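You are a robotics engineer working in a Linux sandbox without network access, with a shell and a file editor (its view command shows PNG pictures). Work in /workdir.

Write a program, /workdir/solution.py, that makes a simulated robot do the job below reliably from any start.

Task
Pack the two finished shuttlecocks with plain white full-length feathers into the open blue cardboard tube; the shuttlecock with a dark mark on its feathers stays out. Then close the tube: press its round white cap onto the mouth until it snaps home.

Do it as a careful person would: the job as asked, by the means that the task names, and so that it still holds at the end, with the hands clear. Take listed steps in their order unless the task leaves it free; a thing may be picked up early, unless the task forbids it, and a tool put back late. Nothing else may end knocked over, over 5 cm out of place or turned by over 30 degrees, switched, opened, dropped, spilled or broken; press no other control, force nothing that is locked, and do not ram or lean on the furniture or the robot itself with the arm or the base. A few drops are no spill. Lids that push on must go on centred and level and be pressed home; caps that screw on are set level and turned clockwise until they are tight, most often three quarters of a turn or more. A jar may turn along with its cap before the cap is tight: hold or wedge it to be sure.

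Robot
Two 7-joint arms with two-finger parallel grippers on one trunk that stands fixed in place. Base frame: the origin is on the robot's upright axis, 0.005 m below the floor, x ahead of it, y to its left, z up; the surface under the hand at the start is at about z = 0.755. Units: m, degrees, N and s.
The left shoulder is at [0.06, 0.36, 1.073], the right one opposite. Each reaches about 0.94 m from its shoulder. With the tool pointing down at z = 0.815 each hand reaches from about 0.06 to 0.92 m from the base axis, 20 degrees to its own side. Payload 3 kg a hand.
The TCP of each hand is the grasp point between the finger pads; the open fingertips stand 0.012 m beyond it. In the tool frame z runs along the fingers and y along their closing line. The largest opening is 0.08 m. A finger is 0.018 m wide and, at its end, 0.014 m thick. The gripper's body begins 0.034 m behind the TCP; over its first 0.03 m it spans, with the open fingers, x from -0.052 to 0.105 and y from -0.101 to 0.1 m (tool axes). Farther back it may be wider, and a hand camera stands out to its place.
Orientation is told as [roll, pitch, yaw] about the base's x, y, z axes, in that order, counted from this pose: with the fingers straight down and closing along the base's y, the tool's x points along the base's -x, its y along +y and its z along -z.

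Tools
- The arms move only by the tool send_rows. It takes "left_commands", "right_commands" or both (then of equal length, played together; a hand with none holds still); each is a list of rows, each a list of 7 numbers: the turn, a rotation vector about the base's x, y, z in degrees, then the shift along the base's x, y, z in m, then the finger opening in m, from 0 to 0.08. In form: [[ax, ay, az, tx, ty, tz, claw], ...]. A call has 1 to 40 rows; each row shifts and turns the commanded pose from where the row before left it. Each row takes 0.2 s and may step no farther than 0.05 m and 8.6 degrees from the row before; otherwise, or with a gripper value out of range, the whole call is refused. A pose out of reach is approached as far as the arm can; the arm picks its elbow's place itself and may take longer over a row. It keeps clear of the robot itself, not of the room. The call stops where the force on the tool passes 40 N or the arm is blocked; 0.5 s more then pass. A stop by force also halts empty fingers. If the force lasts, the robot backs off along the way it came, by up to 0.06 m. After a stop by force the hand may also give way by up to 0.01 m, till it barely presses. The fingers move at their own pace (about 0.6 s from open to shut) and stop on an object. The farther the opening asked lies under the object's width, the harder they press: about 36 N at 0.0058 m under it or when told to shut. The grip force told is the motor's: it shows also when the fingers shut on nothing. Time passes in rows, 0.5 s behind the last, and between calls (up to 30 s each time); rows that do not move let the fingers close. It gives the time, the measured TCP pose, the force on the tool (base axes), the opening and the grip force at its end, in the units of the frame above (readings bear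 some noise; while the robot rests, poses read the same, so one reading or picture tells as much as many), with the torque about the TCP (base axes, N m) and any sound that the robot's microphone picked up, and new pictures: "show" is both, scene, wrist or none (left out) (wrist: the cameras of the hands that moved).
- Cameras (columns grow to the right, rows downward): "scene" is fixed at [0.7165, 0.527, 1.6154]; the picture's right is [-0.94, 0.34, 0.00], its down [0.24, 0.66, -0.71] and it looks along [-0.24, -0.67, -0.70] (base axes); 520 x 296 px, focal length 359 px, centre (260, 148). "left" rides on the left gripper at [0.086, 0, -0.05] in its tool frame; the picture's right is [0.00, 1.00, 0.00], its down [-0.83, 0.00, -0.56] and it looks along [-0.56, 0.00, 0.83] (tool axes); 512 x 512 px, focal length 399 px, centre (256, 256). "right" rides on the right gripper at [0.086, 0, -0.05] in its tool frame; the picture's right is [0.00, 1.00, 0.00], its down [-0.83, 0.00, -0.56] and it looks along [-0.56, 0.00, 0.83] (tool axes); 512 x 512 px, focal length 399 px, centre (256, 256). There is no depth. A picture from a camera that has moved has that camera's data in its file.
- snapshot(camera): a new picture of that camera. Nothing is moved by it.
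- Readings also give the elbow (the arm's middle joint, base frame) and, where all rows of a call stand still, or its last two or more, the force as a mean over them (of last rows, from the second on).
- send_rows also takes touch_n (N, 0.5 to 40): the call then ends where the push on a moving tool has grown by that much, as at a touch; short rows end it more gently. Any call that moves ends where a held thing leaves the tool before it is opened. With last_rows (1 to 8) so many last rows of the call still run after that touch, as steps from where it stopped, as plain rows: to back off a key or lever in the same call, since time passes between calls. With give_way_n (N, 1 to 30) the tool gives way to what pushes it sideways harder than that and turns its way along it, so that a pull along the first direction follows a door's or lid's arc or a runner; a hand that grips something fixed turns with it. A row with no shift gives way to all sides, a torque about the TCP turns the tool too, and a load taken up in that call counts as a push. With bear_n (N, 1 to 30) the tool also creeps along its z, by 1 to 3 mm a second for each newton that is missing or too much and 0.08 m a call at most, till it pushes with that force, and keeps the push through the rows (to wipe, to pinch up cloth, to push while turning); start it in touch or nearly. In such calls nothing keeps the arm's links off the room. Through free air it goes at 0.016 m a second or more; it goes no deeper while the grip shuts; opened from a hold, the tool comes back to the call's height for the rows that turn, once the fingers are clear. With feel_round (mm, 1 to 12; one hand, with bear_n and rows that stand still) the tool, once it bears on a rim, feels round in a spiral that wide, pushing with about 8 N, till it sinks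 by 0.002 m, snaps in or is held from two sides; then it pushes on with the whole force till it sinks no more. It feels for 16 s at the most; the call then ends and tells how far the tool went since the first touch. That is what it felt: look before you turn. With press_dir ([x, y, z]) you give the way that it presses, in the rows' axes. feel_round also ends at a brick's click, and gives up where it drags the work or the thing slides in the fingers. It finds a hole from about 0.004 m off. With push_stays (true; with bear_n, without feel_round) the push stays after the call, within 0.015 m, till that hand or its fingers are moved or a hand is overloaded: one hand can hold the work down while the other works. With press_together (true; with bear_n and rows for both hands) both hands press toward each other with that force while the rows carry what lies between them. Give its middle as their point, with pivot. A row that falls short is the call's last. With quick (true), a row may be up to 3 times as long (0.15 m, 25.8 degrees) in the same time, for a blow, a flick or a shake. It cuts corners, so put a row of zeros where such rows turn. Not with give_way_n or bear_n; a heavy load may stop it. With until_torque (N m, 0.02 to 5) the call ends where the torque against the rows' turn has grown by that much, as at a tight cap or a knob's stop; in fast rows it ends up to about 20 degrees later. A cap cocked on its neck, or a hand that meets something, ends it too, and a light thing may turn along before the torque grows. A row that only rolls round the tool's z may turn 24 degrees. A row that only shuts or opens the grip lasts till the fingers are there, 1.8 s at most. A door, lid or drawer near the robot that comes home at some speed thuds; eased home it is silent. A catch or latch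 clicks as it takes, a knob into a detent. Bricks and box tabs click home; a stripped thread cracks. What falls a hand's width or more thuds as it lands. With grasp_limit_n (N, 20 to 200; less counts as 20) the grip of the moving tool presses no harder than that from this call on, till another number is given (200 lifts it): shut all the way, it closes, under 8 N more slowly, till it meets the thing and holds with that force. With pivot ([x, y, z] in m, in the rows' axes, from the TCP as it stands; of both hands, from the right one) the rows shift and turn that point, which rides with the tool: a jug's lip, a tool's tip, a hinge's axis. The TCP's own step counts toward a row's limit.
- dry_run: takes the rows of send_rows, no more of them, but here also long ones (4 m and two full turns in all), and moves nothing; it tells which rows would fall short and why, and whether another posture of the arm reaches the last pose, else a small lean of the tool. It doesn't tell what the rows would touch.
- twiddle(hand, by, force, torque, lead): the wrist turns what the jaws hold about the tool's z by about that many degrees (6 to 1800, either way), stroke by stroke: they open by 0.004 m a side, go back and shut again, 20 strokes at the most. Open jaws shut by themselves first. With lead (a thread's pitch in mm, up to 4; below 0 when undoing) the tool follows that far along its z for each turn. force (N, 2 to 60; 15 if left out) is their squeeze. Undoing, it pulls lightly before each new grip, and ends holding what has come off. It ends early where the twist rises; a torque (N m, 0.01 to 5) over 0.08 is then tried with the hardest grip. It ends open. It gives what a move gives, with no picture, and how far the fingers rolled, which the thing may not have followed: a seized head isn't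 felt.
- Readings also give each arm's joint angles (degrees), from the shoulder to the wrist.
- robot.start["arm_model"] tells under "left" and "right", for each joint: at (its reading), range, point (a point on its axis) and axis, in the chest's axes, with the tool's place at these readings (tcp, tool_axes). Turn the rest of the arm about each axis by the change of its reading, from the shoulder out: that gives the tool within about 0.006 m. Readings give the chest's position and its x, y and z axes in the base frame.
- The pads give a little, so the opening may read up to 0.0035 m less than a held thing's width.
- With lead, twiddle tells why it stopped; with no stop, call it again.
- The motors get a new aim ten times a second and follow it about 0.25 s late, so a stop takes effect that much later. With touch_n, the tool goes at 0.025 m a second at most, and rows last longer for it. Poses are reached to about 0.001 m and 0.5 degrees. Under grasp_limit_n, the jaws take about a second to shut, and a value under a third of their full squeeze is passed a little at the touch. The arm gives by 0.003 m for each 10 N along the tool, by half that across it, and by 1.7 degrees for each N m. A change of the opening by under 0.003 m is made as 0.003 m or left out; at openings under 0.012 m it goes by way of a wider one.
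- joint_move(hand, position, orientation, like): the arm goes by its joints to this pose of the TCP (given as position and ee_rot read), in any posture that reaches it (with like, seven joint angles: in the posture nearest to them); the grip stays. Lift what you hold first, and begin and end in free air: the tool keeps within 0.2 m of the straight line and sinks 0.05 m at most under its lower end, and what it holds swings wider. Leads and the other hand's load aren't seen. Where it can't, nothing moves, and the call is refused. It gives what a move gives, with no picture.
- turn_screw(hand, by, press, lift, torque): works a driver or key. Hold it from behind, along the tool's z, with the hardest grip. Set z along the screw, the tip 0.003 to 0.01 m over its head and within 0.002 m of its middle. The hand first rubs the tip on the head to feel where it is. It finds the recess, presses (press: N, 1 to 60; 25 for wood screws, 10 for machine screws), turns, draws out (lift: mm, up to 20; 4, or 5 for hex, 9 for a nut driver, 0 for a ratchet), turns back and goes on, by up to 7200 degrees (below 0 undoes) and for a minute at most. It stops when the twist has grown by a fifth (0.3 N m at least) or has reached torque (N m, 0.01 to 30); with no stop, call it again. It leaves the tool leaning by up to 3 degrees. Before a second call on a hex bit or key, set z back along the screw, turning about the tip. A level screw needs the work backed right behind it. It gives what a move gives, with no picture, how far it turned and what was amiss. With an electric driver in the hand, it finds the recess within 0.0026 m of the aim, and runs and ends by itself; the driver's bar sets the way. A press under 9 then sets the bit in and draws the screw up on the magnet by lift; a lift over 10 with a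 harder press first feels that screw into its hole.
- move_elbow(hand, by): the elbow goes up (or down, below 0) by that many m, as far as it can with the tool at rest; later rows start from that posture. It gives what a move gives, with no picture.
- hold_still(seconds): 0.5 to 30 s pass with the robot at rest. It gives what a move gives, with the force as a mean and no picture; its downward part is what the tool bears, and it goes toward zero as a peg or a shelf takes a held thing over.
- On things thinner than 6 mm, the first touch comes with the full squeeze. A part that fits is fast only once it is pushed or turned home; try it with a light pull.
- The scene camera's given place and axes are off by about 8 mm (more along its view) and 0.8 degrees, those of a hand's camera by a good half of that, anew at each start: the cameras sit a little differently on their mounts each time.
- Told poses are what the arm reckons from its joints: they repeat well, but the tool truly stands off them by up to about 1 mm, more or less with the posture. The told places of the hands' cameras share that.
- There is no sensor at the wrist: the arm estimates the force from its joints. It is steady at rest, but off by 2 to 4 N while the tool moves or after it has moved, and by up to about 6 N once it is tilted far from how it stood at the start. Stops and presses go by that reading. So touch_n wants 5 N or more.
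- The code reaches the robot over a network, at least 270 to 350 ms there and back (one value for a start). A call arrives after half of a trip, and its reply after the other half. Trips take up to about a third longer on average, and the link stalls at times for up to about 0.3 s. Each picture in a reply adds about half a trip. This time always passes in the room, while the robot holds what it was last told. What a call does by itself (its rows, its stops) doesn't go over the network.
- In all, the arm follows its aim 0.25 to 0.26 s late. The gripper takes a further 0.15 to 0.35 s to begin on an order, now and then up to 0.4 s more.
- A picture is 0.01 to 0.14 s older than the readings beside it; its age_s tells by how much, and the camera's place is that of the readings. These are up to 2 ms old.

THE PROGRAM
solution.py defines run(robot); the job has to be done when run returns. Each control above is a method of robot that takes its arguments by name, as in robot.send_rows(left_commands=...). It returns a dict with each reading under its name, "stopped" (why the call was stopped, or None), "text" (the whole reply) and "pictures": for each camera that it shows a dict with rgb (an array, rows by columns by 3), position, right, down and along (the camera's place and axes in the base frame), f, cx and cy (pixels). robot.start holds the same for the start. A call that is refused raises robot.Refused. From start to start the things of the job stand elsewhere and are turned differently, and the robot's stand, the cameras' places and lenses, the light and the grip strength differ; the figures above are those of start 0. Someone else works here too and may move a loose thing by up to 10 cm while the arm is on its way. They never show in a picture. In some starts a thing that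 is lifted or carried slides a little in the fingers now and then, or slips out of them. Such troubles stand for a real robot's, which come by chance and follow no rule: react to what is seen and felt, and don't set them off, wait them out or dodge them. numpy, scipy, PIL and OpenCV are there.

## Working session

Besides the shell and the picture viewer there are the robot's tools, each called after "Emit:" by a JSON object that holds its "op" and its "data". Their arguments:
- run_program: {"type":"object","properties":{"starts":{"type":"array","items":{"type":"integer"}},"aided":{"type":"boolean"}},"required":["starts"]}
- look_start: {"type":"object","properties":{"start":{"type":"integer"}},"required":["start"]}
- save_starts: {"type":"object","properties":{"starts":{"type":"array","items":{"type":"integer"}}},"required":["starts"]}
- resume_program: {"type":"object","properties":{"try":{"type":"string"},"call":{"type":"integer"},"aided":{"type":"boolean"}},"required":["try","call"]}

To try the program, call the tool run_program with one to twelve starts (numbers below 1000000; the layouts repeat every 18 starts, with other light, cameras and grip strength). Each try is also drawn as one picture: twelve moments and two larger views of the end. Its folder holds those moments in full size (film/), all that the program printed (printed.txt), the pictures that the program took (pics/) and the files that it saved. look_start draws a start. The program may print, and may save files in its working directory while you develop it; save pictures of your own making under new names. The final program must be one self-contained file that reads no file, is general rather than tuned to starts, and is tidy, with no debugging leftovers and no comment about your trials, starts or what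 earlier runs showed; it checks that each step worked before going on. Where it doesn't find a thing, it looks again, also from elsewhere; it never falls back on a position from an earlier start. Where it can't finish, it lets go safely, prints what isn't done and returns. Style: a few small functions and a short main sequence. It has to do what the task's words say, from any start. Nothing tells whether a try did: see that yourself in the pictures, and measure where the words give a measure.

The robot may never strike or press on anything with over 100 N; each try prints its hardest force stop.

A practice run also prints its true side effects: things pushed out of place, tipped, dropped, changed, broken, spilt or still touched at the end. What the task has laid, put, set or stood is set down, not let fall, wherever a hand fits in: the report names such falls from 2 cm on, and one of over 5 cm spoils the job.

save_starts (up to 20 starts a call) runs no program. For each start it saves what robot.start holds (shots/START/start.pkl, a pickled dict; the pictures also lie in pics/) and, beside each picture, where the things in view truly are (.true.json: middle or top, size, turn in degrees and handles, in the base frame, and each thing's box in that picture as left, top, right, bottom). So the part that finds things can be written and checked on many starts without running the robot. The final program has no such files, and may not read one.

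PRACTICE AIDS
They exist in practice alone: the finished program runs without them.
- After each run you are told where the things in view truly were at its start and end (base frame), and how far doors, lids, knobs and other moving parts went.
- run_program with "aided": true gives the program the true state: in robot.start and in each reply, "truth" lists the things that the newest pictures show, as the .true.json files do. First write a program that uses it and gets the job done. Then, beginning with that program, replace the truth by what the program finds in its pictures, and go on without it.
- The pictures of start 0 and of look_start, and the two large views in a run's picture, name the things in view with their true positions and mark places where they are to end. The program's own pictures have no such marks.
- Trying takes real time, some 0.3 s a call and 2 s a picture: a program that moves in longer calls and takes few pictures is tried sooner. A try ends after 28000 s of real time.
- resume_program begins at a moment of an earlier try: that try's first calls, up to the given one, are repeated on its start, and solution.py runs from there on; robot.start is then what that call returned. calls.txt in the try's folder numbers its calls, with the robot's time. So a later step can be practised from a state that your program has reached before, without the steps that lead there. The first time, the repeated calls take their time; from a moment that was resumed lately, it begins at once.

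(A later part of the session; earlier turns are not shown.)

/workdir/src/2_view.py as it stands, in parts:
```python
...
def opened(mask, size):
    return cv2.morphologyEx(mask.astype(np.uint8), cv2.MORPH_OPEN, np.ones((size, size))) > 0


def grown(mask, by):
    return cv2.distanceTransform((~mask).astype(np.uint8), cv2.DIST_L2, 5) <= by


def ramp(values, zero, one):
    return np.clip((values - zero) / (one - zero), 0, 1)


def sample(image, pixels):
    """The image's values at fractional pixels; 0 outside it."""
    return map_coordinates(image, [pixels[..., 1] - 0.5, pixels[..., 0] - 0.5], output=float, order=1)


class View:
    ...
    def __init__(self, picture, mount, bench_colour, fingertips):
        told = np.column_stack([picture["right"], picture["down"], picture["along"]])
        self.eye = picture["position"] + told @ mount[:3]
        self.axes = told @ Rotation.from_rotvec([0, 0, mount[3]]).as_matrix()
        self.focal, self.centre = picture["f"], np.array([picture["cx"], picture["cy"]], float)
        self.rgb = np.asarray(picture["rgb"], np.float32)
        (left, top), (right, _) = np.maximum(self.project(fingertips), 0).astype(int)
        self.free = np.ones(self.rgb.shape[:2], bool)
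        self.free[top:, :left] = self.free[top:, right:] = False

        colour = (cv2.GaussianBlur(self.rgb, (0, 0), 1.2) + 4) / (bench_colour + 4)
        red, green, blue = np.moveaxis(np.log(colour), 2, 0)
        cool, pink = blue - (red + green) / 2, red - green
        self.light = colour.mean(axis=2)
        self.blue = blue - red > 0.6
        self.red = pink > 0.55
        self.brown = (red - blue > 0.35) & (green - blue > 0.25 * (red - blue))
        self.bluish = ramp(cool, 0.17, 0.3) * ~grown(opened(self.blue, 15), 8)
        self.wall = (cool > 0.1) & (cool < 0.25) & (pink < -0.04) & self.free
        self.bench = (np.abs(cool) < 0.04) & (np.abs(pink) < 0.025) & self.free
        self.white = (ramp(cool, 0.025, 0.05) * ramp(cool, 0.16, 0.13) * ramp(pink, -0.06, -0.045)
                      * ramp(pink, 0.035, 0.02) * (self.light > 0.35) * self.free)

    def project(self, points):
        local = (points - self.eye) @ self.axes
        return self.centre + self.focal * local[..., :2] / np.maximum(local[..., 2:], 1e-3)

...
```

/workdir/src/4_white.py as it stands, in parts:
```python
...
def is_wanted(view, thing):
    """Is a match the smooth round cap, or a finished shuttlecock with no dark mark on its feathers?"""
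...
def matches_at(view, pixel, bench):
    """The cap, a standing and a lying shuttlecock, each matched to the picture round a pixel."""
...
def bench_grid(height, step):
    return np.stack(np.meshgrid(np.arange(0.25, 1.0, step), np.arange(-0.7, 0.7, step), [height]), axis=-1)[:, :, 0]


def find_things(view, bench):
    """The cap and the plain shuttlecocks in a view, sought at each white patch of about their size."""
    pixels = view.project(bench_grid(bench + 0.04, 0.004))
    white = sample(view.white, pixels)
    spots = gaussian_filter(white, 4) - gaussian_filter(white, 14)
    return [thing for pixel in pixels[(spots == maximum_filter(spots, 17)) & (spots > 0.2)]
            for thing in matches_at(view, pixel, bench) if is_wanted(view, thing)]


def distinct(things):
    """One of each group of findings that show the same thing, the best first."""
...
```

```bash
cd /workdir && cat src/7_cell.py dev/trace.py dev/lib.py dev/v.py
```

```text
# ---------------------------------------------------------------- what is where

class Cell:
    """Both arms, what they have seen on the bench, and how far the job has come."""

    def __init__(self, robot):
        self.arms = [Arm(robot, "left"), Arm(robot, "right")]  # the one at work comes first
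        self.tube = None
        self.mouth_clear = False
        self.things, self.fixtures, self.doubted = [], [], []
        self.packed = self.slipped_at_mouth = 0

    @property
    def bench(self):
        return self.tube.top[2] - TUBE_HEIGHT if self.tube else ROUGH_BENCH_HEIGHT

    @property
    def safe_height(self):
        """Where a hand with a shuttlecock in it passes over the tube."""
        return self.bench + TUBE_HEIGHT + 0.1

    def seen(self, *kinds):
        """Things of these kinds; those that failed a closer look come last."""
        return sorted((thing for thing in self.things if thing.kind in kinds), key=self.doubts)

    def doubts(self, thing):
        return sum(apart(thing.top, place) < 0.02 for place in self.doubted)

    def withdraw(self, arm):
        pose = arm.on_own_side(*WAITING)
        if apart(arm.tcp, pose.point) > 0.01:
            arm.travel(pose, self.safe_height)

    def use(self, arm):
        """Clear the way for one arm."""
        self.arms.sort(key=lambda other: other is not arm)
        self.withdraw(self.arms[1])

    def strain(self, arm, pose, lift, target=None):
        """How awkward it is to take a pose and rise from it to a height; infinite if that cannot be done safely."""
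        stretches = [arm.stretch(pose), arm.stretch(at_height(pose, lift))]
        if max(stretches) > STRETCHED or min(stretches) < FOLDED:
            return np.inf
        others = [thing for thing in [self.tube] + self.things if thing and thing is not target]
        columns = np.array([(0, 0, self.bench, 10.0), *self.fixtures,
                            *((*thing.top[:2], max(thing.top[2], self.bench + 0.065 * (thing.kind == "lying")),
                               TUBE_RADIUS) for thing in others)])
        middles, radii = arm.balls(pose)
        beside = np.maximum(apart(middles[:, None], columns[:, :3]) - columns[:, 3], 0)
        gaps = np.hypot(beside, np.maximum(middles[:, 2:] - columns[:, 2], 0)) - radii[:, None]
        gaps[:4, apart(pose.point, columns[:, :3]) < columns[:, 3]] = 1  # the fingers may near what is under them
        if gaps.min() < 0.003:
            return np.inf
        twist = (pose.yaw - bearing(pose.point - arm.shoulder)) / 90
        return (abs(pose.pitch) / 40 + (pose.yaw / 90) ** 2 / 2 + twist ** 2 * (0.5 + abs(pose.pitch) / 10)
                + 2 * ramp(gaps.min(), 0.03, 0) ** 2 + ramp(max(stretches), 0.69, 0.72) + ramp(min(stretches), 0.38, 0.3))

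    def stance(self, arm, point, pitch, lift, target=None):
        """The strain and the pose of the best turn of the hand at a point."""
        poses = [Pose(point, pitch, bearing(point - arm.shoulder) + twist) for twist in range(-90, 91, 10)]
        return least((self.strain(arm, pose, lift, target), pose) for pose in poses)


def least(options):
    return min(options, key=lambda option: option[0])


def see_tube(view, mouth):
    """The tube near a place, the cap if it lies on it, and whether the mouth is clear."""
    cap = match(view, match(view, Thing("cap", mouth + 0.008 * UP, UP, 0.0), 0.04), 0.01)
    cap = fit_cap(view, cap.top, 0.004) if cap.score > 0.5 else None
    if cap and cap.score > 0.6:
        tube = fit_tube(view, np.append(cap.top[:2], mouth[2]), grown(covered(view, cap, CAP_SHAPE), 5))
        if tube.score > 0.12 and apart(cap.top, tube.top) < TUBE_RADIUS:
            return tube, cap, False
    tube = fit_tube(view, mouth)
    if tube.score < 0.4:
        return None, None, False
    return tube, None, view.white[covered(view, tube, COLLAR_SHAPE)].mean() < 0.15


def inspect_tube(cell, views):
    """Take a close look at the tube where the views show its blue; tells whether it was found."""
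    view = max(views, key=lambda view: view.blue.sum())
    for _ in range(3):
        foot = tube_foot(view, cell.bench)
        if foot is None:
            break
        mouth = foot + TUBE_HEIGHT * UP
        poses = [(arm, backed(Pose(mouth, pitch, bearing(mouth - arm.shoulder)), 0.11))
                 for arm in cell.arms for pitch in (-15, -30)]
        arm, pose = min(poses, key=lambda option: max(abs(option[0].stretch(option[1]) - 0.52), 0.17))
        cell.use(arm)
        arm.travel(pose, pose.point[2])
        view = arm.look()
        tube, cap, cell.mouth_clear = see_tube(view, mouth)
        if tube:
            cell.tube, cell.things = tube._replace(axis=UP), [cap._replace(score=2.0)] if cap else []
            return True
    return False


def survey(cell):
    """Look over the bench, from more places if need be, until all that the job still needs has been found."""
    views, searched, tube_found = [], 0, False
    for vantage in VANTAGES:
        for arm in list(cell.arms):
            pose = arm.on_own_side(*vantage)
            if cell.strain(arm, pose, pose.point[2]) < np.inf:
                cell.use(arm)
                arm.travel(pose, cell.safe_height)
                views.append(arm.look())
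        tube_found = tube_found or inspect_tube(cell, views[-2:])
        cell.fixtures = find_fixtures(views, cell.bench)
        if tube_found:
            found = [thing for view in views[searched:] for thing in find_things(view, cell.bench)]
            cell.things, searched = distinct(cell.things + found), len(views)
            sure = [thing.kind for thing in cell.things if not cell.doubts(thing)]
            if "cap" in sure and len(sure) - sure.count("cap") >= SHUTTLECOCKS - cell.packed:
                return
    if not tube_found:
        raise Setback("the tube is nowhere to be seen")


# ---------------------------------------------------------------- reaching for things

def carry_height(cell, thing):
    return cell.tube.top[2] + 0.05 if thing.kind == "cap" else cell.safe_height


def grasps(cell, arm, thing):
    """Ways to take a thing: the strain, the pose, and the hand's pitch at which the thing is upright."""
    point, lift = thing.top - 0.005 * thing.axis * (thing.kind != "cap"), carry_height(cell, thing)
    if thing.kind != "lying":
        for pitch in range(0, -46, -5):
            yield *cell.stance(arm, point, pitch, lift, thing), pitch
        return
    for upright in range(-65, 66, 5):
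        side = np.sign(upright + 0.1)
        pose = Pose(point, upright - side * LYING_TILT, bearing(-side * thing.axis))
        yield cell.strain(arm, pose, lift, thing), pose, upright


def plan(cell, thing):
    """The arm, the grasp and the upright pitch that best take a thing from where it is to the tube."""
    lift, options = carry_height(cell, thing), []
    for arm in cell.arms:
        for strain, grasp, upright in grasps(cell, arm, thing):
            strain_at_tube, release = cell.stance(arm, cell.tube.top + 0.015 * UP, upright, lift, thing)
            if strain + strain_at_tube < np.inf:
                options.append((strain + strain_at_tube, arm, grasp, release))
    for _, arm, grasp, release in sorted(options, key=lambda option: option[0]):
        cell.use(arm)
        if arm.can_follow(at_height(grasp, lift), grasp, at_height(grasp, lift), at_height(release, lift), release):
            return arm, grasp, release.pitch
    cell.doubted.append(thing.top)
    raise Setback("neither hand can take the next thing to the tube")


def approach(cell, thing):
    """Bring an open hand close over a thing and look again, following the thing if it has been moved."""
    for _ in range(4):
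        arm, grasp, upright = plan(cell, thing)
        near = backed(grasp, 0.06 if thing.kind == "standing" else 0.085)
        arm.travel(at_height(near, max(near.point[2], cell.tube.top[2] + 0.07)), cell.tube.top[2] + 0.07)
        if tube_has_moved(cell.arms[1].look(), cell.tube):
            raise Setback("the tube has been moved")
        arm.move(near)
        view = arm.look()
        if tube_has_moved(view, cell.tube):
            raise Setback("the tube has been moved")
        level = thing.top[2] - CAP_HEIGHT if thing.kind == "cap" else cell.bench
        fresh = distinct(find_things(view, level))
        cell.things = distinct(fresh + [old._replace(score=0.0) for old in cell.things if old is not thing])
        alike = [new for new in fresh if (new.kind == "cap") == (thing.kind == "cap")]
        if not alike:
            cell.doubted.append(thing.top)
            break
        old, thing = thing, min(alike, key=lambda new: apart(new.top, thing.top))
        if np.linalg.norm(thing.top - old.top) < 0.012 and np.linalg.norm(thing.axis - old.axis) < 0.08:
            return arm, thing, grasp._replace(point=grasp.point + thing.top - old.top), upright
    raise Setback("a thing is no longer where it was seen")


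def carry_to_tube(cell, arm, thing, upright):
    """Bring the held thing upright over the tube's mouth, following the tube if it has been moved."""
    height = carry_height(cell, thing)
    for _ in range(4):
        strain, pose = cell.stance(arm, cell.tube.top + 0.015 * UP, upright, height, thing)
        if strain == np.inf:
            break
        arm.travel(at_height(pose, height), height)
        view = arm.look()
        held = Thing(thing.kind, arm.tcp + 0.002 * UP, UP, 0.0)
        hidden = grown(covered(view, held, CAP_SHAPE if thing.kind == "cap" else FEATHERS + CORK), 15)
        tube = fit_tube(view, cell.tube.top, hidden)
        if tube.score < 0.25:
            tube = seek_tube(cell, arm, pose)
        cell.tube = tube._replace(axis=UP)
        if not arm.holding:
            raise Setback("the held thing has slipped out")
        if apart(arm.tcp, tube.top) < 0.008:
            return pose._replace(point=np.append(tube.top[:2], height))
    raise Setback("the tube cannot be reached with this grasp")


def seek_tube(cell, arm, pose):
    """Find the tube from farther back, looking past the held thing on either side."""
    for aside in (0.08, -0.08):
        spot = pose.point + aside * heading(pose.yaw + 90) + 0.03 * heading(pose.yaw)
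        arm.move(backed(Pose(spot, np.clip(pose.pitch, -40, -25), pose.yaw), 0.2))
        tube = fit_tube(arm.look(), cell.tube.top)
        if tube.score > 0.4:
            return tube
    raise Setback("the tube is no longer where it was seen")


# ---------------------------------------------------------------- the steps of the job

def pack_shuttlecock(cell):
    if not cell.mouth_clear:
        raise Setback("the mouth of the tube is not clear")
    arm, shuttlecock, grasp, upright = approach(cell, cell.seen("standing", "lying")[0])
    arm.move(grasp, step=0.015)
    arm.grip(2 * SKIRT_RADIUS)
    try:
        over = carry_to_tube(cell, arm, shuttlecock, upright)
        arm.move(over)
        arm.move(at_height(over, cell.tube.top[2] + 0.019), step=0.012)
    except Setback:
        arm.stay(3)
        cell.slipped_at_mouth += not arm.holding and apart(arm.tcp, cell.tube.top) < 0.08
        raise
    arm.set_claw(OPEN)
    arm.move(backed(arm.pose, 0.08))
    if not see_tube(arm.look(), cell.tube.top)[2]:
        cell.slipped_at_mouth += 1
        raise Setback("the shuttlecock was not seen to go down the tube")
    cell.packed += 1


def take_cap(arm, cap, grasp):
    """The cap barely fits between the open fingers, so they come down beside it and slide round it."""
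    tilt = np.radians(abs(grasp.pitch))
    over_top = (0.0122 * np.cos(tilt) + 0.009 * np.sin(tilt) + 0.0018 - CAP_HEIGHT) * UP
    ahead = heading(grasp.yaw)
    arm.move(grasp._replace(point=cap.top + over_top - 0.03 * ahead + 0.02 * UP))
    if arm.shift(-0.02 * UP, step=0.003, touch_n=6):
        arm.shift(0.002 * UP)
    for _ in range(5):
        cap = fit_cap(arm.look(), cap.top, 0.012)
        way = cap.top + over_top - arm.tcp
        if cap.score < 0.35 or abs(way[2]) > 0.006:
            break
        if np.linalg.norm(way) < 0.003:
            return arm.grip(2 * CAP_RADIUS)
        arm.shift(way - ahead * (way @ ahead))
        arm.shift(ahead * (way @ ahead), step=0.004)
    raise Setback("the cap did not come between the fingers")


def seating(cap, tube):
    """Where the cap's lower edge is from the tube's mouth: the offset across the tube, and the height."""
    offset = cap.top - CAP_HEIGHT * cap.axis - tube.top
    return offset - tube.axis * (offset @ tube.axis), offset @ tube.axis


def is_seated(cap, tube):
    across, height = seating(cap, tube)
    return np.linalg.norm(across) < 0.002 and -0.014 < height < -0.007 and np.linalg.norm(cap.axis - tube.axis) < 0.06


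def seat_cap(cell, arm):
    """Centre and level the held cap over the mouth by sight, and ease it down over the rim."""
    in_hand, misses = np.zeros(3), 0
    for _ in range(30):
        view = arm.look()
        cap = fit_cap(view, arm.tcp + in_hand, 0.008)
        tube = fit_tube(view, cell.tube.top, grown(covered(view, cap, CAP_SHAPE), 5))
        if not arm.holding or cap.score < 0.35 or tube.score < 0.08:
            break
        if is_seated(cap, tube):
            cell.tube = tube._replace(axis=UP)
            return
        in_hand, (across, height) = cap.top - arm.tcp, seating(cap, tube)
        lean = np.degrees((cap.axis - tube.axis) @ heading(arm.pose.yaw))
        levelled = arm.pose._replace(pitch=arm.pose.pitch - lean)
        if height < 0.001:
            arm.shift((0.006 - height) * UP, step=0.004)
        elif abs(lean) > 2.5 and arm.stretch(levelled) < STRETCHED:
            arm.move(levelled)
        elif height > 0.006 or np.linalg.norm(across) > 0.00025 + 0.00005 * misses:
            arm.shift((0.004 - height) * UP * (height > 0.006) - across, step=0.01)
            misses += 1
        else:
            arm.stay(10, bear_n=8, press_dir=[0, 0, -1])
            misses = 0
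    raise Setback("the cap did not go over the rim")


def press_cap(cell, arm):
    """Press on the middle of the seated cap until it snaps home, then see that it sits right."""
    arm.set_claw(OPEN)
    arm.shift((cell.tube.top[2] + 0.03 - arm.tcp[2]) * UP, step=0.01)
    above = arm.pose._replace(point=cell.tube.top + 0.03 * UP)
    arm.set_claw(0.03)
    for force in (30, 35):
        arm.move(above)
        arm.shift(-0.036 * UP, step=0.0015, touch_n=force)
        if arm.heard_snap:
            break
    arm.shift(0.03 * UP)
    arm.set_claw(OPEN)
    arm.move(backed(Pose(cell.tube.top, min(above.pitch, -25), above.yaw), 0.07))
    tube, cap, _ = see_tube(arm.look(), cell.tube.top)
    if not (cap and is_seated(cap, tube)):
        raise Setback("the cap does not sit on the tube")
    if not any(arm.heard_snap for arm in cell.arms):
        raise Setback("the cap has not snapped home")


def close_tube(cell):
    if not cell.seen("cap"):
        raise Setback("the cap is nowhere to be seen")
    cap = cell.seen("cap")[0]
    seated = is_seated(cap, cell.tube)
    arm, cap, grasp, upright = approach(cell, cap)
    if not seated:
        take_cap(arm, cap, grasp)
        carry_to_tube(cell, arm, cap, upright)
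        seat_cap(cell, arm)
    press_cap(cell, arm)


def let_go(cell):
    """Put whatever the working hand holds back where it was taken, and open the hand."""
    arm = cell.arms[0]
    arm.stay(3)
    if arm.holding:
        with suppress(Setback):
            arm.travel(at_height(arm.gripped_at, arm.gripped_at.point[2] + 0.015), cell.safe_height)
            arm.shift(-0.015 * UP, step=0.003, touch_n=6)
    arm.set_claw(OPEN)


def advance(cell):
    """Do the next step of the job; tells whether it was the last."""
    survey(cell)
    if cell.packed < SHUTTLECOCKS and cell.seen("standing", "lying"):
        pack_shuttlecock(cell)
        return False
    if cell.packed + cell.slipped_at_mouth < SHUTTLECOCKS:
        raise Setback("a plain shuttlecock is nowhere to be seen")
    close_tube(cell)
    return True


def run(robot):
    cell, closed, setbacks = Cell(robot), False, 0
    while not closed and setbacks < MOST_SETBACKS:
        try:
            closed = advance(cell)
        except (Setback, robot.Refused) as setback:
            print(f"Setback: {setback}")
            setbacks += 1
            let_go(cell)
    with suppress(Setback):
        cell.withdraw(cell.arms[0])
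    if closed:
        print("Done: the plain shuttlecocks are in the tube and the cap has snapped home.")
    else:
        print(f"Not done: {cell.packed} of {SHUTTLECOCKS} shuttlecocks are packed and the tube is not closed.")


# ---- development trace (not part of the program)
import pickle, sys, traceback, builtins
_f=open('log.txt','w'); LOG=[]
np.set_printoptions(precision=4,suppress=True,linewidth=200)
def log(*a): _f.write(' '.join(map(str,a))+'\n'); _f.flush()
def print(*a): builtins.print(*a); log('PRINT',*a)
def brief(x):
    if isinstance(x,Thing): return f"<{x.kind} {(x.top*1e3).round(1).tolist()} ax{x.axis[:2].round(2).tolist()} {x.score:.2f}>"
    if isinstance(x,Pose): return f"P({(x.point*1e3).round(1).tolist()},{x.pitch:.0f},{x.yaw:.0f})"
    if isinstance(x,Arm): return x.side
    if isinstance(x,(list,tuple)): return '['+', '.join(map(brief,x))+']'
    if isinstance(x,float): return f'{x:.4f}'
    return str(x)
def _wrap(n):
    f=globals()[n]
    def g(*a,**k):
        r=f(*a,**k); log('  ',n,'->',brief(a[0].things if n=='survey' else r[-1:] if n=='find_fixtures' else r)); return r
    globals()[n]=g
for _n in ('survey','see_tube','plan','approach','carry_to_tube','seek_tube','seating','fit_tube','tube_has_moved','find_fixtures','find_things'): _wrap(_n)
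_look=Arm.look
def look(s):
    v=_look(s); r=s.robot.last; tag=sys._getframe(1).f_code.co_name
    tr=[t for t in r.get('truth',[]) if t['name'] in('shuttlecock','shuttlecock tube','tube cap')]
    LOG.append(dict(tag=tag,side=s.side,pic=r['pictures'][s.side],tcp=s.tcp,axes=s.axes,claw=s.claw,width=s.width,truth=tr,mount=np.median(s.mounts or [np.zeros(4)],axis=0),cast=s.bench_colour))
    log('LOOK',len(LOG)-1,tag,s.side,brief(s.pose),s.width,[(t['name'][-4:],t['centre'],t['tilt']) for t in tr]); return v
Arm.look=look
_run=run
def hook(robot,n,k): return None
def run(robot):
    class R:
        start=robot.start; Refused=robot.Refused
        def __getattr__(s,n):
            def f(**k):
                r=R.last=hook(robot,n,k) or getattr(robot,n)(**k)
                ex=[x[:170] for x in r['text'].split('\n') if not x.startswith(('left_','right_','chest','t:','truth','left joints','right joints','taken'))]
                if ex: log(r.get('t'),n,ex)
                return r
            return f
    try: _run(R())
    except Exception: log(traceback.format_exc()); raise
    finally: pickle.dump(LOG,open('views.pkl','wb'))
import glob,pickle,json,time
for _f in sorted(glob.glob('/workdir/src/[0-9]*.py')): exec(compile(open(_f).read(),_f,'exec'))
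np.set_printoptions(precision=2,suppress=True,linewidth=200)
def start_view(d,h):
    r=d[h+'_ee_rot']; m=fit_mount(d['pictures'][h],np.array(d[h+'_position']),tool_axes(r[1],r[2],r[0]))
    return View(d['pictures'][h],m if m is not None else np.zeros(4)),m
def runs(pat=('runs/015_*','runs/016_*')):
    for p in pat:
        for d in sorted(glob.glob('/workdir/'+p)):
            try: yield d.split('start')[-1],pickle.load(open(d+'/views.pkl','rb'))
            except FileNotFoundError: pass
def sheet(ims,cols,out='/workdir/dev/m.png'):
    H,W=ims[0].shape[:2]; o=np.zeros((H*((len(ims)+cols-1)//cols),W*cols,3),np.uint8)
    for k,i in enumerate(ims): o[k//cols*H:(k//cols+1)*H,k%cols*W:(k%cols+1)*W]=i
    cv2.imwrite(out,o)
def bgr(v): return np.ascontiguousarray(v.rgb.astype(np.uint8)[...,::-1])
def small(im,s,txt=''):
    im=cv2.resize(im,(s,s),interpolation=cv2.INTER_AREA); cv2.putText(im,txt,(3,12),0,.4,(0,0,255),1); return im
ALL=('runs/015_*','runs/016_*','runs/017_*')
def prep(L):
    ms={'left':[],'right':[]}; cast={}
    for o in L:
        if o['tag']=='survey' and o['side'] not in cast:
            v=View(o['pic'],np.zeros(4),np.ones(3),o['tcp']+FINGERTIPS@o['axes'].T); x,y=np.meshgrid(np.arange(.5,.7,.005),np.arange(-.2,.2,.005)); px=v.project(np.stack([x,y,x*0+.75],-1)); px=px[v.within(px)].astype(int)
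            c=np.log(cv2.GaussianBlur(v.rgb,(0,0),2)[px[:,1],px[:,0]]+4); m=c.mean(1,keepdims=True)
            cast[o['side']]=np.exp(np.median(c-m,0)+np.median(m))-4
    for o in L:
        if 'mount' in o: continue
        if o['claw']==OPEN:
            m=fit_mount(o['pic'],o['tcp'],o['axes'])
            if m is not None: ms[o['side']].append(m)
        o['mount']=np.median(ms[o['side']] or [np.zeros(4)],axis=0); o['cast']=cast.get(o['side'],0); o['nm']=len(ms[o['side']])
    return L
def V(o): return View(o['pic'],o['mount'],o['cast'],o['tcp']+FINGERTIPS@o['axes'].T)
def tops(o,n): return [np.array([*t['centre'][:2],t['centre'][2]+{'shuttlecock':.0425,'shuttlecock tube':.115,'tube cap':.007}[n]]) for t in o['truth'] if t['name']==n]
def dots(im,px,c=(0,0,255)):
    for p in px: cv2.circle(im,tuple(np.round((p-.5)*16).astype(int).tolist()),14,c,-1,cv2.LINE_AA,4)
import sys
from lib import *
L=pickle.load(open(sys.argv[1]+'/views.pkl','rb')); ims=[]; ims2=[]
for k in map(int,sys.argv[2:]):
    o=L[k]; v=V(o); ims.append(small(bgr(v),360,f"{k} {o['tag']} {o['side']}"))
    ims2.append(small((np.dstack([np.maximum(v.bluish,v.white),v.white,np.maximum(v.white,.4*v.brown)])*255).astype(np.uint8),360))
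sheet(ims+ims2,len(ims))
```

```bash
cd /workdir && grep -E "LOOK|PRINT|find_things|plan" runs/018_start1/log.txt | cut -c1-260 | head -70; python3 dev/v.py runs/018_start1 0 1 2 4
```

```text
LOOK 0 survey left P([499.8, 130.4, 1220.1],12,0) 0.08 [('cock', [0.463, 0.105, 0.784], 0), ('tube', [0.857, -0.013, 0.856], 0), ('cock', [0.772, -0.146, 0.784], 0)]
LOOK 1 survey right P([500.0, -129.8, 1219.6],12,0) 0.08 [('cock', [0.463, 0.105, 0.784], 0), ('tube', [0.857, -0.013, 0.856], 0), ('cock', [0.772, -0.146, 0.784], 0)]
LOOK 2 inspect_tube right P([795.9, -39.3, 1080.6],-30,23) 0.08 [('cock', [0.463, 0.105, 0.784], 0), ('tube', [0.857, -0.013, 0.856], 0), ('cock', [0.772, -0.146, 0.784], 0), (' cap', [0.66, -0.149, 0.748], 0)]
   find_things -> [<cap [655.6, -156.2, 755.0] ax[0.0, 0.0] 0.90>, <standing [458.7, 101.3, 826.0] ax[0.0, 0.0] 0.79>]
   find_things -> [<cap [661.5, -153.2, 755.0] ax[0.0, 0.0] 0.69>, <standing [938.9, 14.0, 826.0] ax[0.0, 0.0] 0.50>, <lying [983.4, 23.8, 772.3] ax[0.68, 0.68] 0.67>]
   plan -> [right, P([458.7, 101.3, 821.0],-35,39), -35]
LOOK 3 approach left P([419.7, 490.1, 1200.4],-10,-50) 0.08 [('cock', [0.463, 0.105, 0.784], 0), ('tube', [0.857, -0.013, 0.856], 0), ('cock', [0.772, -0.146, 0.784], 0), (' cap', [0.66, -0.149, 0.748], 0)]
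LOOK 4 approach right P([433.6, 79.9, 870.3],-35,39) 0.08 [('cock', [0.463, 0.105, 0.784], 0), ('tube', [0.857, -0.013, 0.856], 0), ('cock', [0.772, -0.146, 0.784], 0), (' cap', [0.66, -0.149, 0.748], 0)]
   find_things -> [<standing [464.4, 105.3, 826.0] ax[0.0, 0.0] 0.65>, <standing [464.8, 102.1, 826.0] ax[0.0, 0.0] 0.77>]
LOOK 5 carry_to_tube right P([857.6, -13.5, 1071.3],-35,24) 0.0665 [('cock', [0.856, -0.01, 1.033], 5), ('tube', [0.857, -0.013, 0.856], 0), ('cock', [0.772, -0.146, 0.784], 0), (' cap', [0.66, -0.149, 0.748], 0)]
LOOK 6 pack_shuttlecock right P([815.6, -31.3, 1054.4],-35,23) 0.08 [('cock', [0.857, -0.009, 0.788], 5), ('tube', [0.857, -0.013, 0.856], 0), ('cock', [0.772, -0.146, 0.784], 0), (' cap', [0.66, -0.149, 0.748], 0)]
LOOK 7 survey right P([499.4, -130.1, 1219.9],12,0) 0.08 [('cock', [0.857, -0.009, 0.788], 5), ('tube', [0.857, -0.013, 0.856], 0), ('cock', [0.772, -0.146, 0.784], 0)]
LOOK 8 survey left P([499.8, 130.7, 1220.0],12,0) 0.08 [('cock', [0.857, -0.009, 0.788], 5), ('tube', [0.857, -0.013, 0.856], 0), ('cock', [0.772, -0.146, 0.784], 0)]
LOOK 9 inspect_tube left P([807.8, 0.8, 1066.4],-30,-26) 0.08 [('cock', [0.857, -0.009, 0.788], 5), ('tube', [0.857, -0.013, 0.856], 0), ('cock', [0.772, -0.146, 0.784], 0), (' cap', [0.66, -0.149, 0.748], 0)]
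   find_things -> [<cap [659.9, -153.1, 754.8] ax[0.0, 0.0] 0.69>, <standing [939.0, 5.5, 825.8] ax[0.0, 0.0] 0.51>, <lying [972.0, 17.8, 772.1] ax[-0.95, -0.17] 0.67>]
   find_things -> [<standing [771.2, -154.4, 825.8] ax[0.0, 0.0] 0.65>, <cap [657.2, -156.4, 754.8] ax[0.0, 0.0] 0.91>]
PRINT Setback: neither hand can take the next thing to the tube
LOOK 10 survey left P([500.3, 129.9, 1219.4],12,0) 0.08 [('cock', [0.857, -0.009, 0.788], 5), ('tube', [0.857, -0.013, 0.856], 0), ('cock', [0.772, -0.146, 0.784], 0)]
LOOK 11 survey right P([499.8, -130.1, 1220.2],12,-0) 0.08 [('cock', [0.857, -0.009, 0.788], 5), ('tube', [0.857, -0.013, 0.856], 0), ('cock', [0.772, -0.146, 0.784], 0)]
LOOK 12 inspect_tube right P([806.7, -41.8, 1067.2],-30,23) 0.08 [('cock', [0.857, -0.009, 0.788], 5), ('tube', [0.857, -0.013, 0.856], 0), ('cock', [0.772, -0.146, 0.784], 0), (' cap', [0.66, -0.149, 0.748], 0)]
   find_things -> [<standing [769.5, -154.2, 825.8] ax[0.0, 0.0] 0.64>, <cap [657.3, -156.6, 754.8] ax[0.0, 0.0] 0.91>]
   find_things -> [<cap [659.8, -151.7, 754.8] ax[0.0, 0.0] 0.68>, <standing [629.7, -149.1, 825.8] ax[0.0, 0.0] 0.61>, <standing [939.0, 13.9, 825.8] ax[0.0, 0.0] 0.51>, <lying [983.4, 23.9, 772.1] ax[0.68, 0.68] 0.66>]
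   plan -> [right, P([769.5, -154.2, 820.8],-35,16), -35]
LOOK 13 approach left P([420.3, 490.2, 1200.6],-10,-50) 0.08 [('cock', [0.857, -0.009, 0.788], 5), ('tube', [0.857, -0.013, 0.856], 0), ('cock', [0.772, -0.146, 0.784], 0), (' cap', [0.66, -0.149, 0.748], 0)]
LOOK 14 approach right P([736.8, -162.8, 870.3],-35,16) 0.08 [('cock', [0.857, -0.009, 0.788], 5), ('tube', [0.857, -0.013, 0.856], 0), ('cock', [0.772, -0.146, 0.784], 0), (' cap', [0.66, -0.149, 0.748], 0)]
   find_things -> []
PRINT Setback: a thing is no longer where it was seen
LOOK 15 survey right P([499.4, -129.5, 1220.7],12,0) 0.08 [('cock', [0.857, -0.009, 0.788], 5), ('tube', [0.857, -0.013, 0.856], 0), ('cock', [0.772, -0.146, 0.784], 0)]
LOOK 16 survey left P([500.5, 130.7, 1219.7],12,0) 0.08 [('cock', [0.857, -0.009, 0.788], 5), ('tube', [0.857, -0.013, 0.856], 0), ('cock', [0.772, -0.146, 0.784], 0)]
LOOK 17 inspect_tube left P([807.8, 2.1, 1065.5],-30,-25) 0.08 [('cock', [0.857, -0.009, 0.788], 5), ('tube', [0.857, -0.013, 0.856], 0), ('cock', [0.772, -0.146, 0.784], 0), (' cap', [0.66, -0.149, 0.748], 0)]
   find_things -> [<cap [659.8, -151.7, 754.9] ax[0.0, 0.0] 0.69>, <standing [629.8, -149.2, 825.9] ax[0.0, 0.0] 0.61>, <standing [941.0, 0.1, 825.9] ax[0.0, 0.0] 0.51>, <lying [971.6, 17.2, 772.2] ax[-0.95, -0.13] 0.68>]
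   find_things -> [<standing [769.5, -154.2, 825.9] ax[0.0, 0.0] 0.62>, <cap [657.1, -156.7, 754.9] ax[0.0, 0.0] 0.90>]
LOOK 18 survey left P([599.9, 329.4, 1160.0],5,-25) 0.08 [('cock', [0.857, -0.009, 0.788], 5), ('tube', [0.857, -0.013, 0.856], 0), ('cock', [0.772, -0.146, 0.784], 0)]
LOOK 19 survey right P([600.2, -330.2, 1160.3],5,25) 0.08 [('cock', [0.857, -0.009, 0.788], 5), ('tube', [0.857, -0.013, 0.856], 0), ('cock', [0.772, -0.146, 0.784], 0)]
   find_things -> []
   find_things -> [<cap [662.6, -151.5, 754.9] ax[0.0, 0.0] 0.72>]
LOOK 20 survey right P([469.5, -29.2, 1129.8],25,0) 0.08 [('cock', [0.857, -0.009, 0.788], 5), ('tube', [0.857, -0.013, 0.856], 0), ('cock', [0.772, -0.146, 0.784], 0), (' cap', [0.66, -0.149, 0.748], 0)]
LOOK 21 survey left P([469.3, 30.2, 1129.8],25,0) 0.08 [('cock', [0.857, -0.009, 0.788], 5), ('tube', [0.857, -0.013, 0.856], 0), ('cock', [0.772, -0.146, 0.784], 0)]
   find_things -> [<cap [660.1, -151.6, 754.9] ax[0.0, 0.0] 0.71>]
   find_things -> []
LOOK 22 survey left P([740.0, 298.3, 1121.2],0,-80) 0.08 [('cock', [0.857, -0.009, 0.788], 5), ('tube', [0.857, -0.013, 0.856], 0), ('cock', [0.772, -0.146, 0.784], 0)]
LOOK 23 survey right P([739.1, -301.8, 1119.7],0,80) 0.08 [('cock', [0.857, -0.009, 0.788], 5), ('tube', [0.857, -0.013, 0.856], 0), ('cock', [0.772, -0.146, 0.784], 0), (' cap', [0.66, -0.149, 0.748], 0)]
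   find_things -> [<standing [769.0, -142.7, 825.9] ax[0.0, 0.0] 0.84>, <cap [657.8, -142.9, 754.9] ax[0.0, 0.0] 0.83>]
   find_things -> [<cap [663.3, -149.4, 754.9] ax[0.0, 0.0] 0.82>]
LOOK 24 survey right P([679.5, -50.6, 1120.0],-0,20) 0.08 [('cock', [0.857, -0.009, 0.788], 5), ('tube', [0.857, -0.013, 0.856], 0), ('cock', [0.772, -0.146, 0.784], 0), (' cap', [0.66, -0.149, 0.748], 0)]
LOOK 25 survey left P([679.2, 52.0, 1120.4],0,-20) 0.08 [('cock', [0.857, -0.009, 0.788], 5), ('tube', [0.857, -0.013, 0.856], 0), ('cock', [0.772, -0.146, 0.784], 0), (' cap', [0.66, -0.149, 0.748], 0)]
   find_things -> [<standing [925.3, 15.3, 825.9] ax[0.0, 0.0] 0.53>, <lying [944.6, 3.9, 772.2] ax[-0.94, -0.2] 0.63>]
   find_things -> [<standing [770.7, -148.5, 825.9] ax[0.0, 0.0] 0.84>, <cap [657.6, -150.7, 754.9] ax[0.0, 0.0] 0.85>, <lying [940.1, -61.4, 772.2] ax[-0.93, 0.25] 0.62>]
PRINT Setback: neither hand can take the next thing to the tube
LOOK 26 survey left P([499.7, 129.7, 1220.7],12,0) 0.08 [('cock', [0.857, -0.009, 0.788], 5), ('tube', [0.857, -0.013, 0.856], 0), ('cock', [0.772, -0.146, 0.784], 0)]
LOOK 27 survey right P([499.4, -131.8, 1220.9],12,0) 0.08 [('cock', [0.857, -0.009, 0.788], 5), ('tube', [0.857, -0.013, 0.856], 0), ('cock', [0.772, -0.146, 0.784], 0)]
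LOOK 28 inspect_tube right P([806.8, -41.0, 1065.8],-30,23) 0.08 [('cock', [0.857, -0.009, 0.788], 5), ('tube', [0.857, -0.013, 0.856], 0), ('cock', [0.772, -0.146, 0.784], 0), (' cap', [0.66, -0.149, 0.748], 0)]
   find_things -> [<standing [771.3, -150.7, 825.9] ax[0.0, 0.0] 0.66>, <cap [659.7, -153.5, 754.9] ax[0.0, 0.0] 0.90>]
   find_things -> [<cap [659.9, -151.9, 754.9] ax[0.0, 0.0] 0.70>, <standing [629.7, -149.4, 825.9] ax[0.0, 0.0] 0.61>, <standing [939.0, 7.7, 825.9] ax[0.0, 0.0] 0.52>, <lying [969.3, 16.2, 772.2] ax[-0.96, 0.0] 0.66>]
LOOK 29 survey right P([598.8, -329.7, 1159.9],5,25) 0.08 [('cock', [0.857, -0.009, 0.788], 5), ('tube', [0.857, -0.013, 0.856], 0), ('cock', [0.772, -0.146, 0.784], 0)]
LOOK 30 survey left P([600.4, 329.6, 1160.3],5,-25) 0.08 [('cock', [0.857, -0.009, 0.788], 5), ('tube', [0.857, -0.013, 0.856], 0), ('cock', [0.772, -0.146, 0.784], 0)]
   find_things -> [<cap [662.0, -152.2, 754.9] ax[0.0, 0.0] 0.73>]
   find_things -> []
LOOK 31 survey left P([470.0, 30.5, 1129.5],25,0) 0.08 [('cock', [0.857, -0.009, 0.788], 5), ('tube', [0.857, -0.013, 0.856], 0), ('cock', [0.772, -0.146, 0.784], 0)]
LOOK 32 survey right P([469.1, -30.0, 1131.1],25,-0) 0.08 [('cock', [0.857, -0.009, 0.788], 5), ('tube', [0.857, -0.013, 0.856], 0), ('cock', [0.772, -0.146, 0.784], 0), (' cap', [0.66, -0.149, 0.748], 0)]
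   find_things -> []
   find_things -> [<cap [659.8, -151.9, 754.9] ax[0.0, 0.0] 0.73>]
LOOK 33 survey right P([740.9, -300.6, 1120.5],-0,80) 0.08 [('cock', [0.857, -0.009, 0.788], 5), ('tube', [0.857, -0.013, 0.856], 0), ('cock', [0.772, -0.146, 0.784], 0), (' cap', [0.66, -0.149, 0.748], 0)]
LOOK 34 survey left P([739.4, 298.6, 1121.0],-0,-80) 0.08 [('cock', [0.857, -0.009, 0.788], 5), ('tube', [0.857, -0.013, 0.856], 0), ('cock', [0.772, -0.146, 0.784], 0)]
   find_things -> [<cap [663.3, -149.4, 754.9] ax[0.0, 0.0] 0.79>]
   find_things -> [<standing [769.7, -142.6, 825.9] ax[0.0, 0.0] 0.83>, <cap [657.7, -144.7, 754.9] ax[0.0, 0.0] 0.88>]
LOOK 35 survey left P([680.4, 51.0, 1119.6],0,-20) 0.08 [('cock', [0.857, -0.009, 0.788], 5), ('tube', [0.857, -0.013, 0.856], 0), ('cock', [0.772, -0.146, 0.784], 0), (' cap', [0.66, -0.149, 0.748], 0)]
LOOK 36 survey right P([681.7, -50.7, 1119.8],1,20) 0.08 [('cock', [0.857, -0.009, 0.788], 5), ('tube', [0.857, -0.013, 0.856], 0), ('cock', [0.772, -0.146, 0.784], 0), (' cap', [0.66, -0.149, 0.748], 0)]
   find_things -> [<standing [770.9, -148.6, 825.9] ax[0.0, 0.0] 0.83>, <cap [658.4, -149.6, 754.9] ax[0.0, 0.0] 0.69>, <lying [939.7, -61.7, 772.2] ax[-0.94, 0.22] 0.60>]
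   find_things -> [<standing [924.5, 16.5, 825.9] ax[0.0, 0.0] 0.53>, <lying [947.4, 21.0, 772.2] ax[0.94, 0.22] 0.62>]
```

View /workdir/dev/m.png

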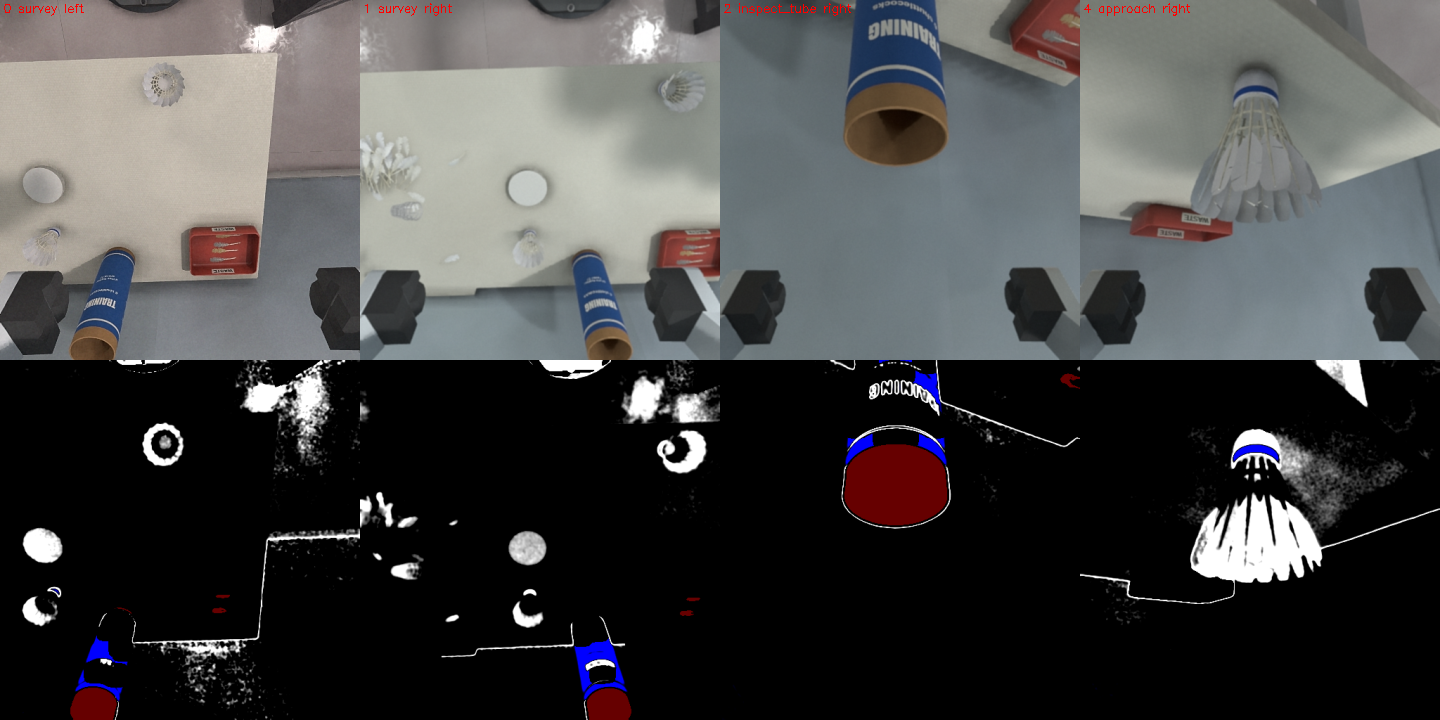

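```bash
cd /workdir && python3 - <<'E'
import re
p='src/2_view.py'; s=open(p).read()
s=s.replace('''        self.bluish = ramp(cool, 0.17, 0.3) * ~grown(opened(self.blue, 15), 8)
        self.wall = (cool > 0.1) & (cool < 0.25) & (pink < -0.04) & self.free
        self.bench = (np.abs(cool) < 0.04) & (np.abs(pink) < 0.025) & self.free
        self.white = (ramp(cool, 0.025, 0.05) * ramp(cool, 0.16, 0.13) * ramp(pink, -0.06, -0.045)
                      * ramp(pink, 0.035, 0.02) * (self.light > 0.35) * self.free)
''','''        self.tube = opened(grown(self.blue, 8), 37)
        self.bluish = ramp(cool, 0.17, 0.3) * ~self.tube
        self.wall = (cool > 0.095) & (cool < 0.25) & (pink < -0.04) & self.free
        self.bench = (np.abs(cool) < 0.04) & (np.abs(pink) < 0.035) & self.free
        self.white = (ramp(cool + 0.9 * pink, 0.012, 0.028) * ramp(cool, 0.015, 0.03) * ramp(cool - pink, 0.17, 0.14)
                      * ramp(pink, 0.03, 0.015) * (self.light > 0.4) * self.free * ~self.tube)
''')
open(p,'w').write(s)
p='src/4_white.py'; s=open(p).read()
s=s.replace('''def find_things(view, bench):
    """The cap and the plain shuttlecocks in a view, sought at each white patch of about their size."""
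    pixels = view.project(bench_grid(bench + 0.04, 0.004))
    white = sample(view.white, pixels)
    spots = gaussian_filter(white, 4) - gaussian_filter(white, 14)
    return [thing for pixel in pixels[(spots == maximum_filter(spots, 17)) & (spots > 0.2)]
            for thing in matches_at(view, pixel, bench) if is_wanted(view, thing)]
''','''def find_things(view, bench, expected=()):
    """The cap and the plain shuttlecocks in a view, sought at white patches of their size and at expected points."""
    pixels = view.project(bench_grid(bench + 0.04, 0.004))
    white = sample(view.white, pixels)
    spots = gaussian_filter(white, 4) - gaussian_filter(white, 14)
    seeds = [*pixels[(spots == maximum_filter(spots, 17)) & (spots > 0.2)], *map(view.project, expected)]
    return [thing for seed in seeds for thing in matches_at(view, seed, bench) if is_wanted(view, thing)]
''')
open(p,'w').write(s)
p='src/7_cell.py'; s=open(p).read()
s=s.replace("fresh = distinct(find_things(view, level))","fresh = distinct(find_things(view, level, [thing.top - 0.01 * thing.axis]))")
open(p,'w').write(s)
E
cat dev/e.py; nproc; python3 dev/v.py runs/018_start1 0 1 2 4 14
```

```text
from lib import *
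rows=[]
for s,L in runs(ALL):
    prep(L); cap0=tops([o for o in L if o['tag']=='capnear'][0],'tube cap')[0]
    for k,o in enumerate(L):
        if o['tag'] not in ('start','survey','near','capnear','after'): continue
        v=V(o); T=tops(o,'shuttlecock tube')[0] if o['truth'] else tops(L[2],'shuttlecock tube')[0]; bench=T[2]-.23
        tr=[('standing',p) for p in tops(o if o['truth'] else L[2],'shuttlecock') if np.linalg.norm((p-T)[:2])>.03]+[('cap',cap0)]
        t0=time.time(); hit=set()
        for p in white_spots(v,bench):
            ms=[match(v,g,.035) for g in guesses_at(v,p,bench)]
            best={k:match(v,match(v,max((m for m in ms if m.kind==k),key=lambda m:m.score),.008),.003) for k in ('cap','standing','lying')}
            lab='none'; err=np.zeros(2)
            for i,(kind,q) in enumerate(tr):
                if np.linalg.norm(best[kind].top-q)<.025: lab=kind; err=(best[kind].top-q)[:2]*1e3; hit.add(i)
            w=best[lab] if lab!='none' else max(best.values(),key=lambda m:m.score)
            rows.append(dict(s=s,k=k,tag=o['tag'],lab=lab,err=err,sc=np.array([m.score for m in best.values()]),rough=roughness(v,w)*100,band=band_seen(v,w),top=w.top,vis=v.within(white_pixels(v,w)).mean(),px=v.project(w.top),fit=fit_cap(v,best['cap']).score if best['cap'].score>.35 else 0))
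        for i,(kind,q) in enumerate(tr):
            w=Thing(kind,q,UP,0)
            if i not in hit and v.within(white_pixels(v,w)).all(): print('missed',s,k,o['tag'],kind,v.project(q))
print(time.time()-t0)
pickle.dump(rows,open('dev/rows.pkl','wb'))
2
```

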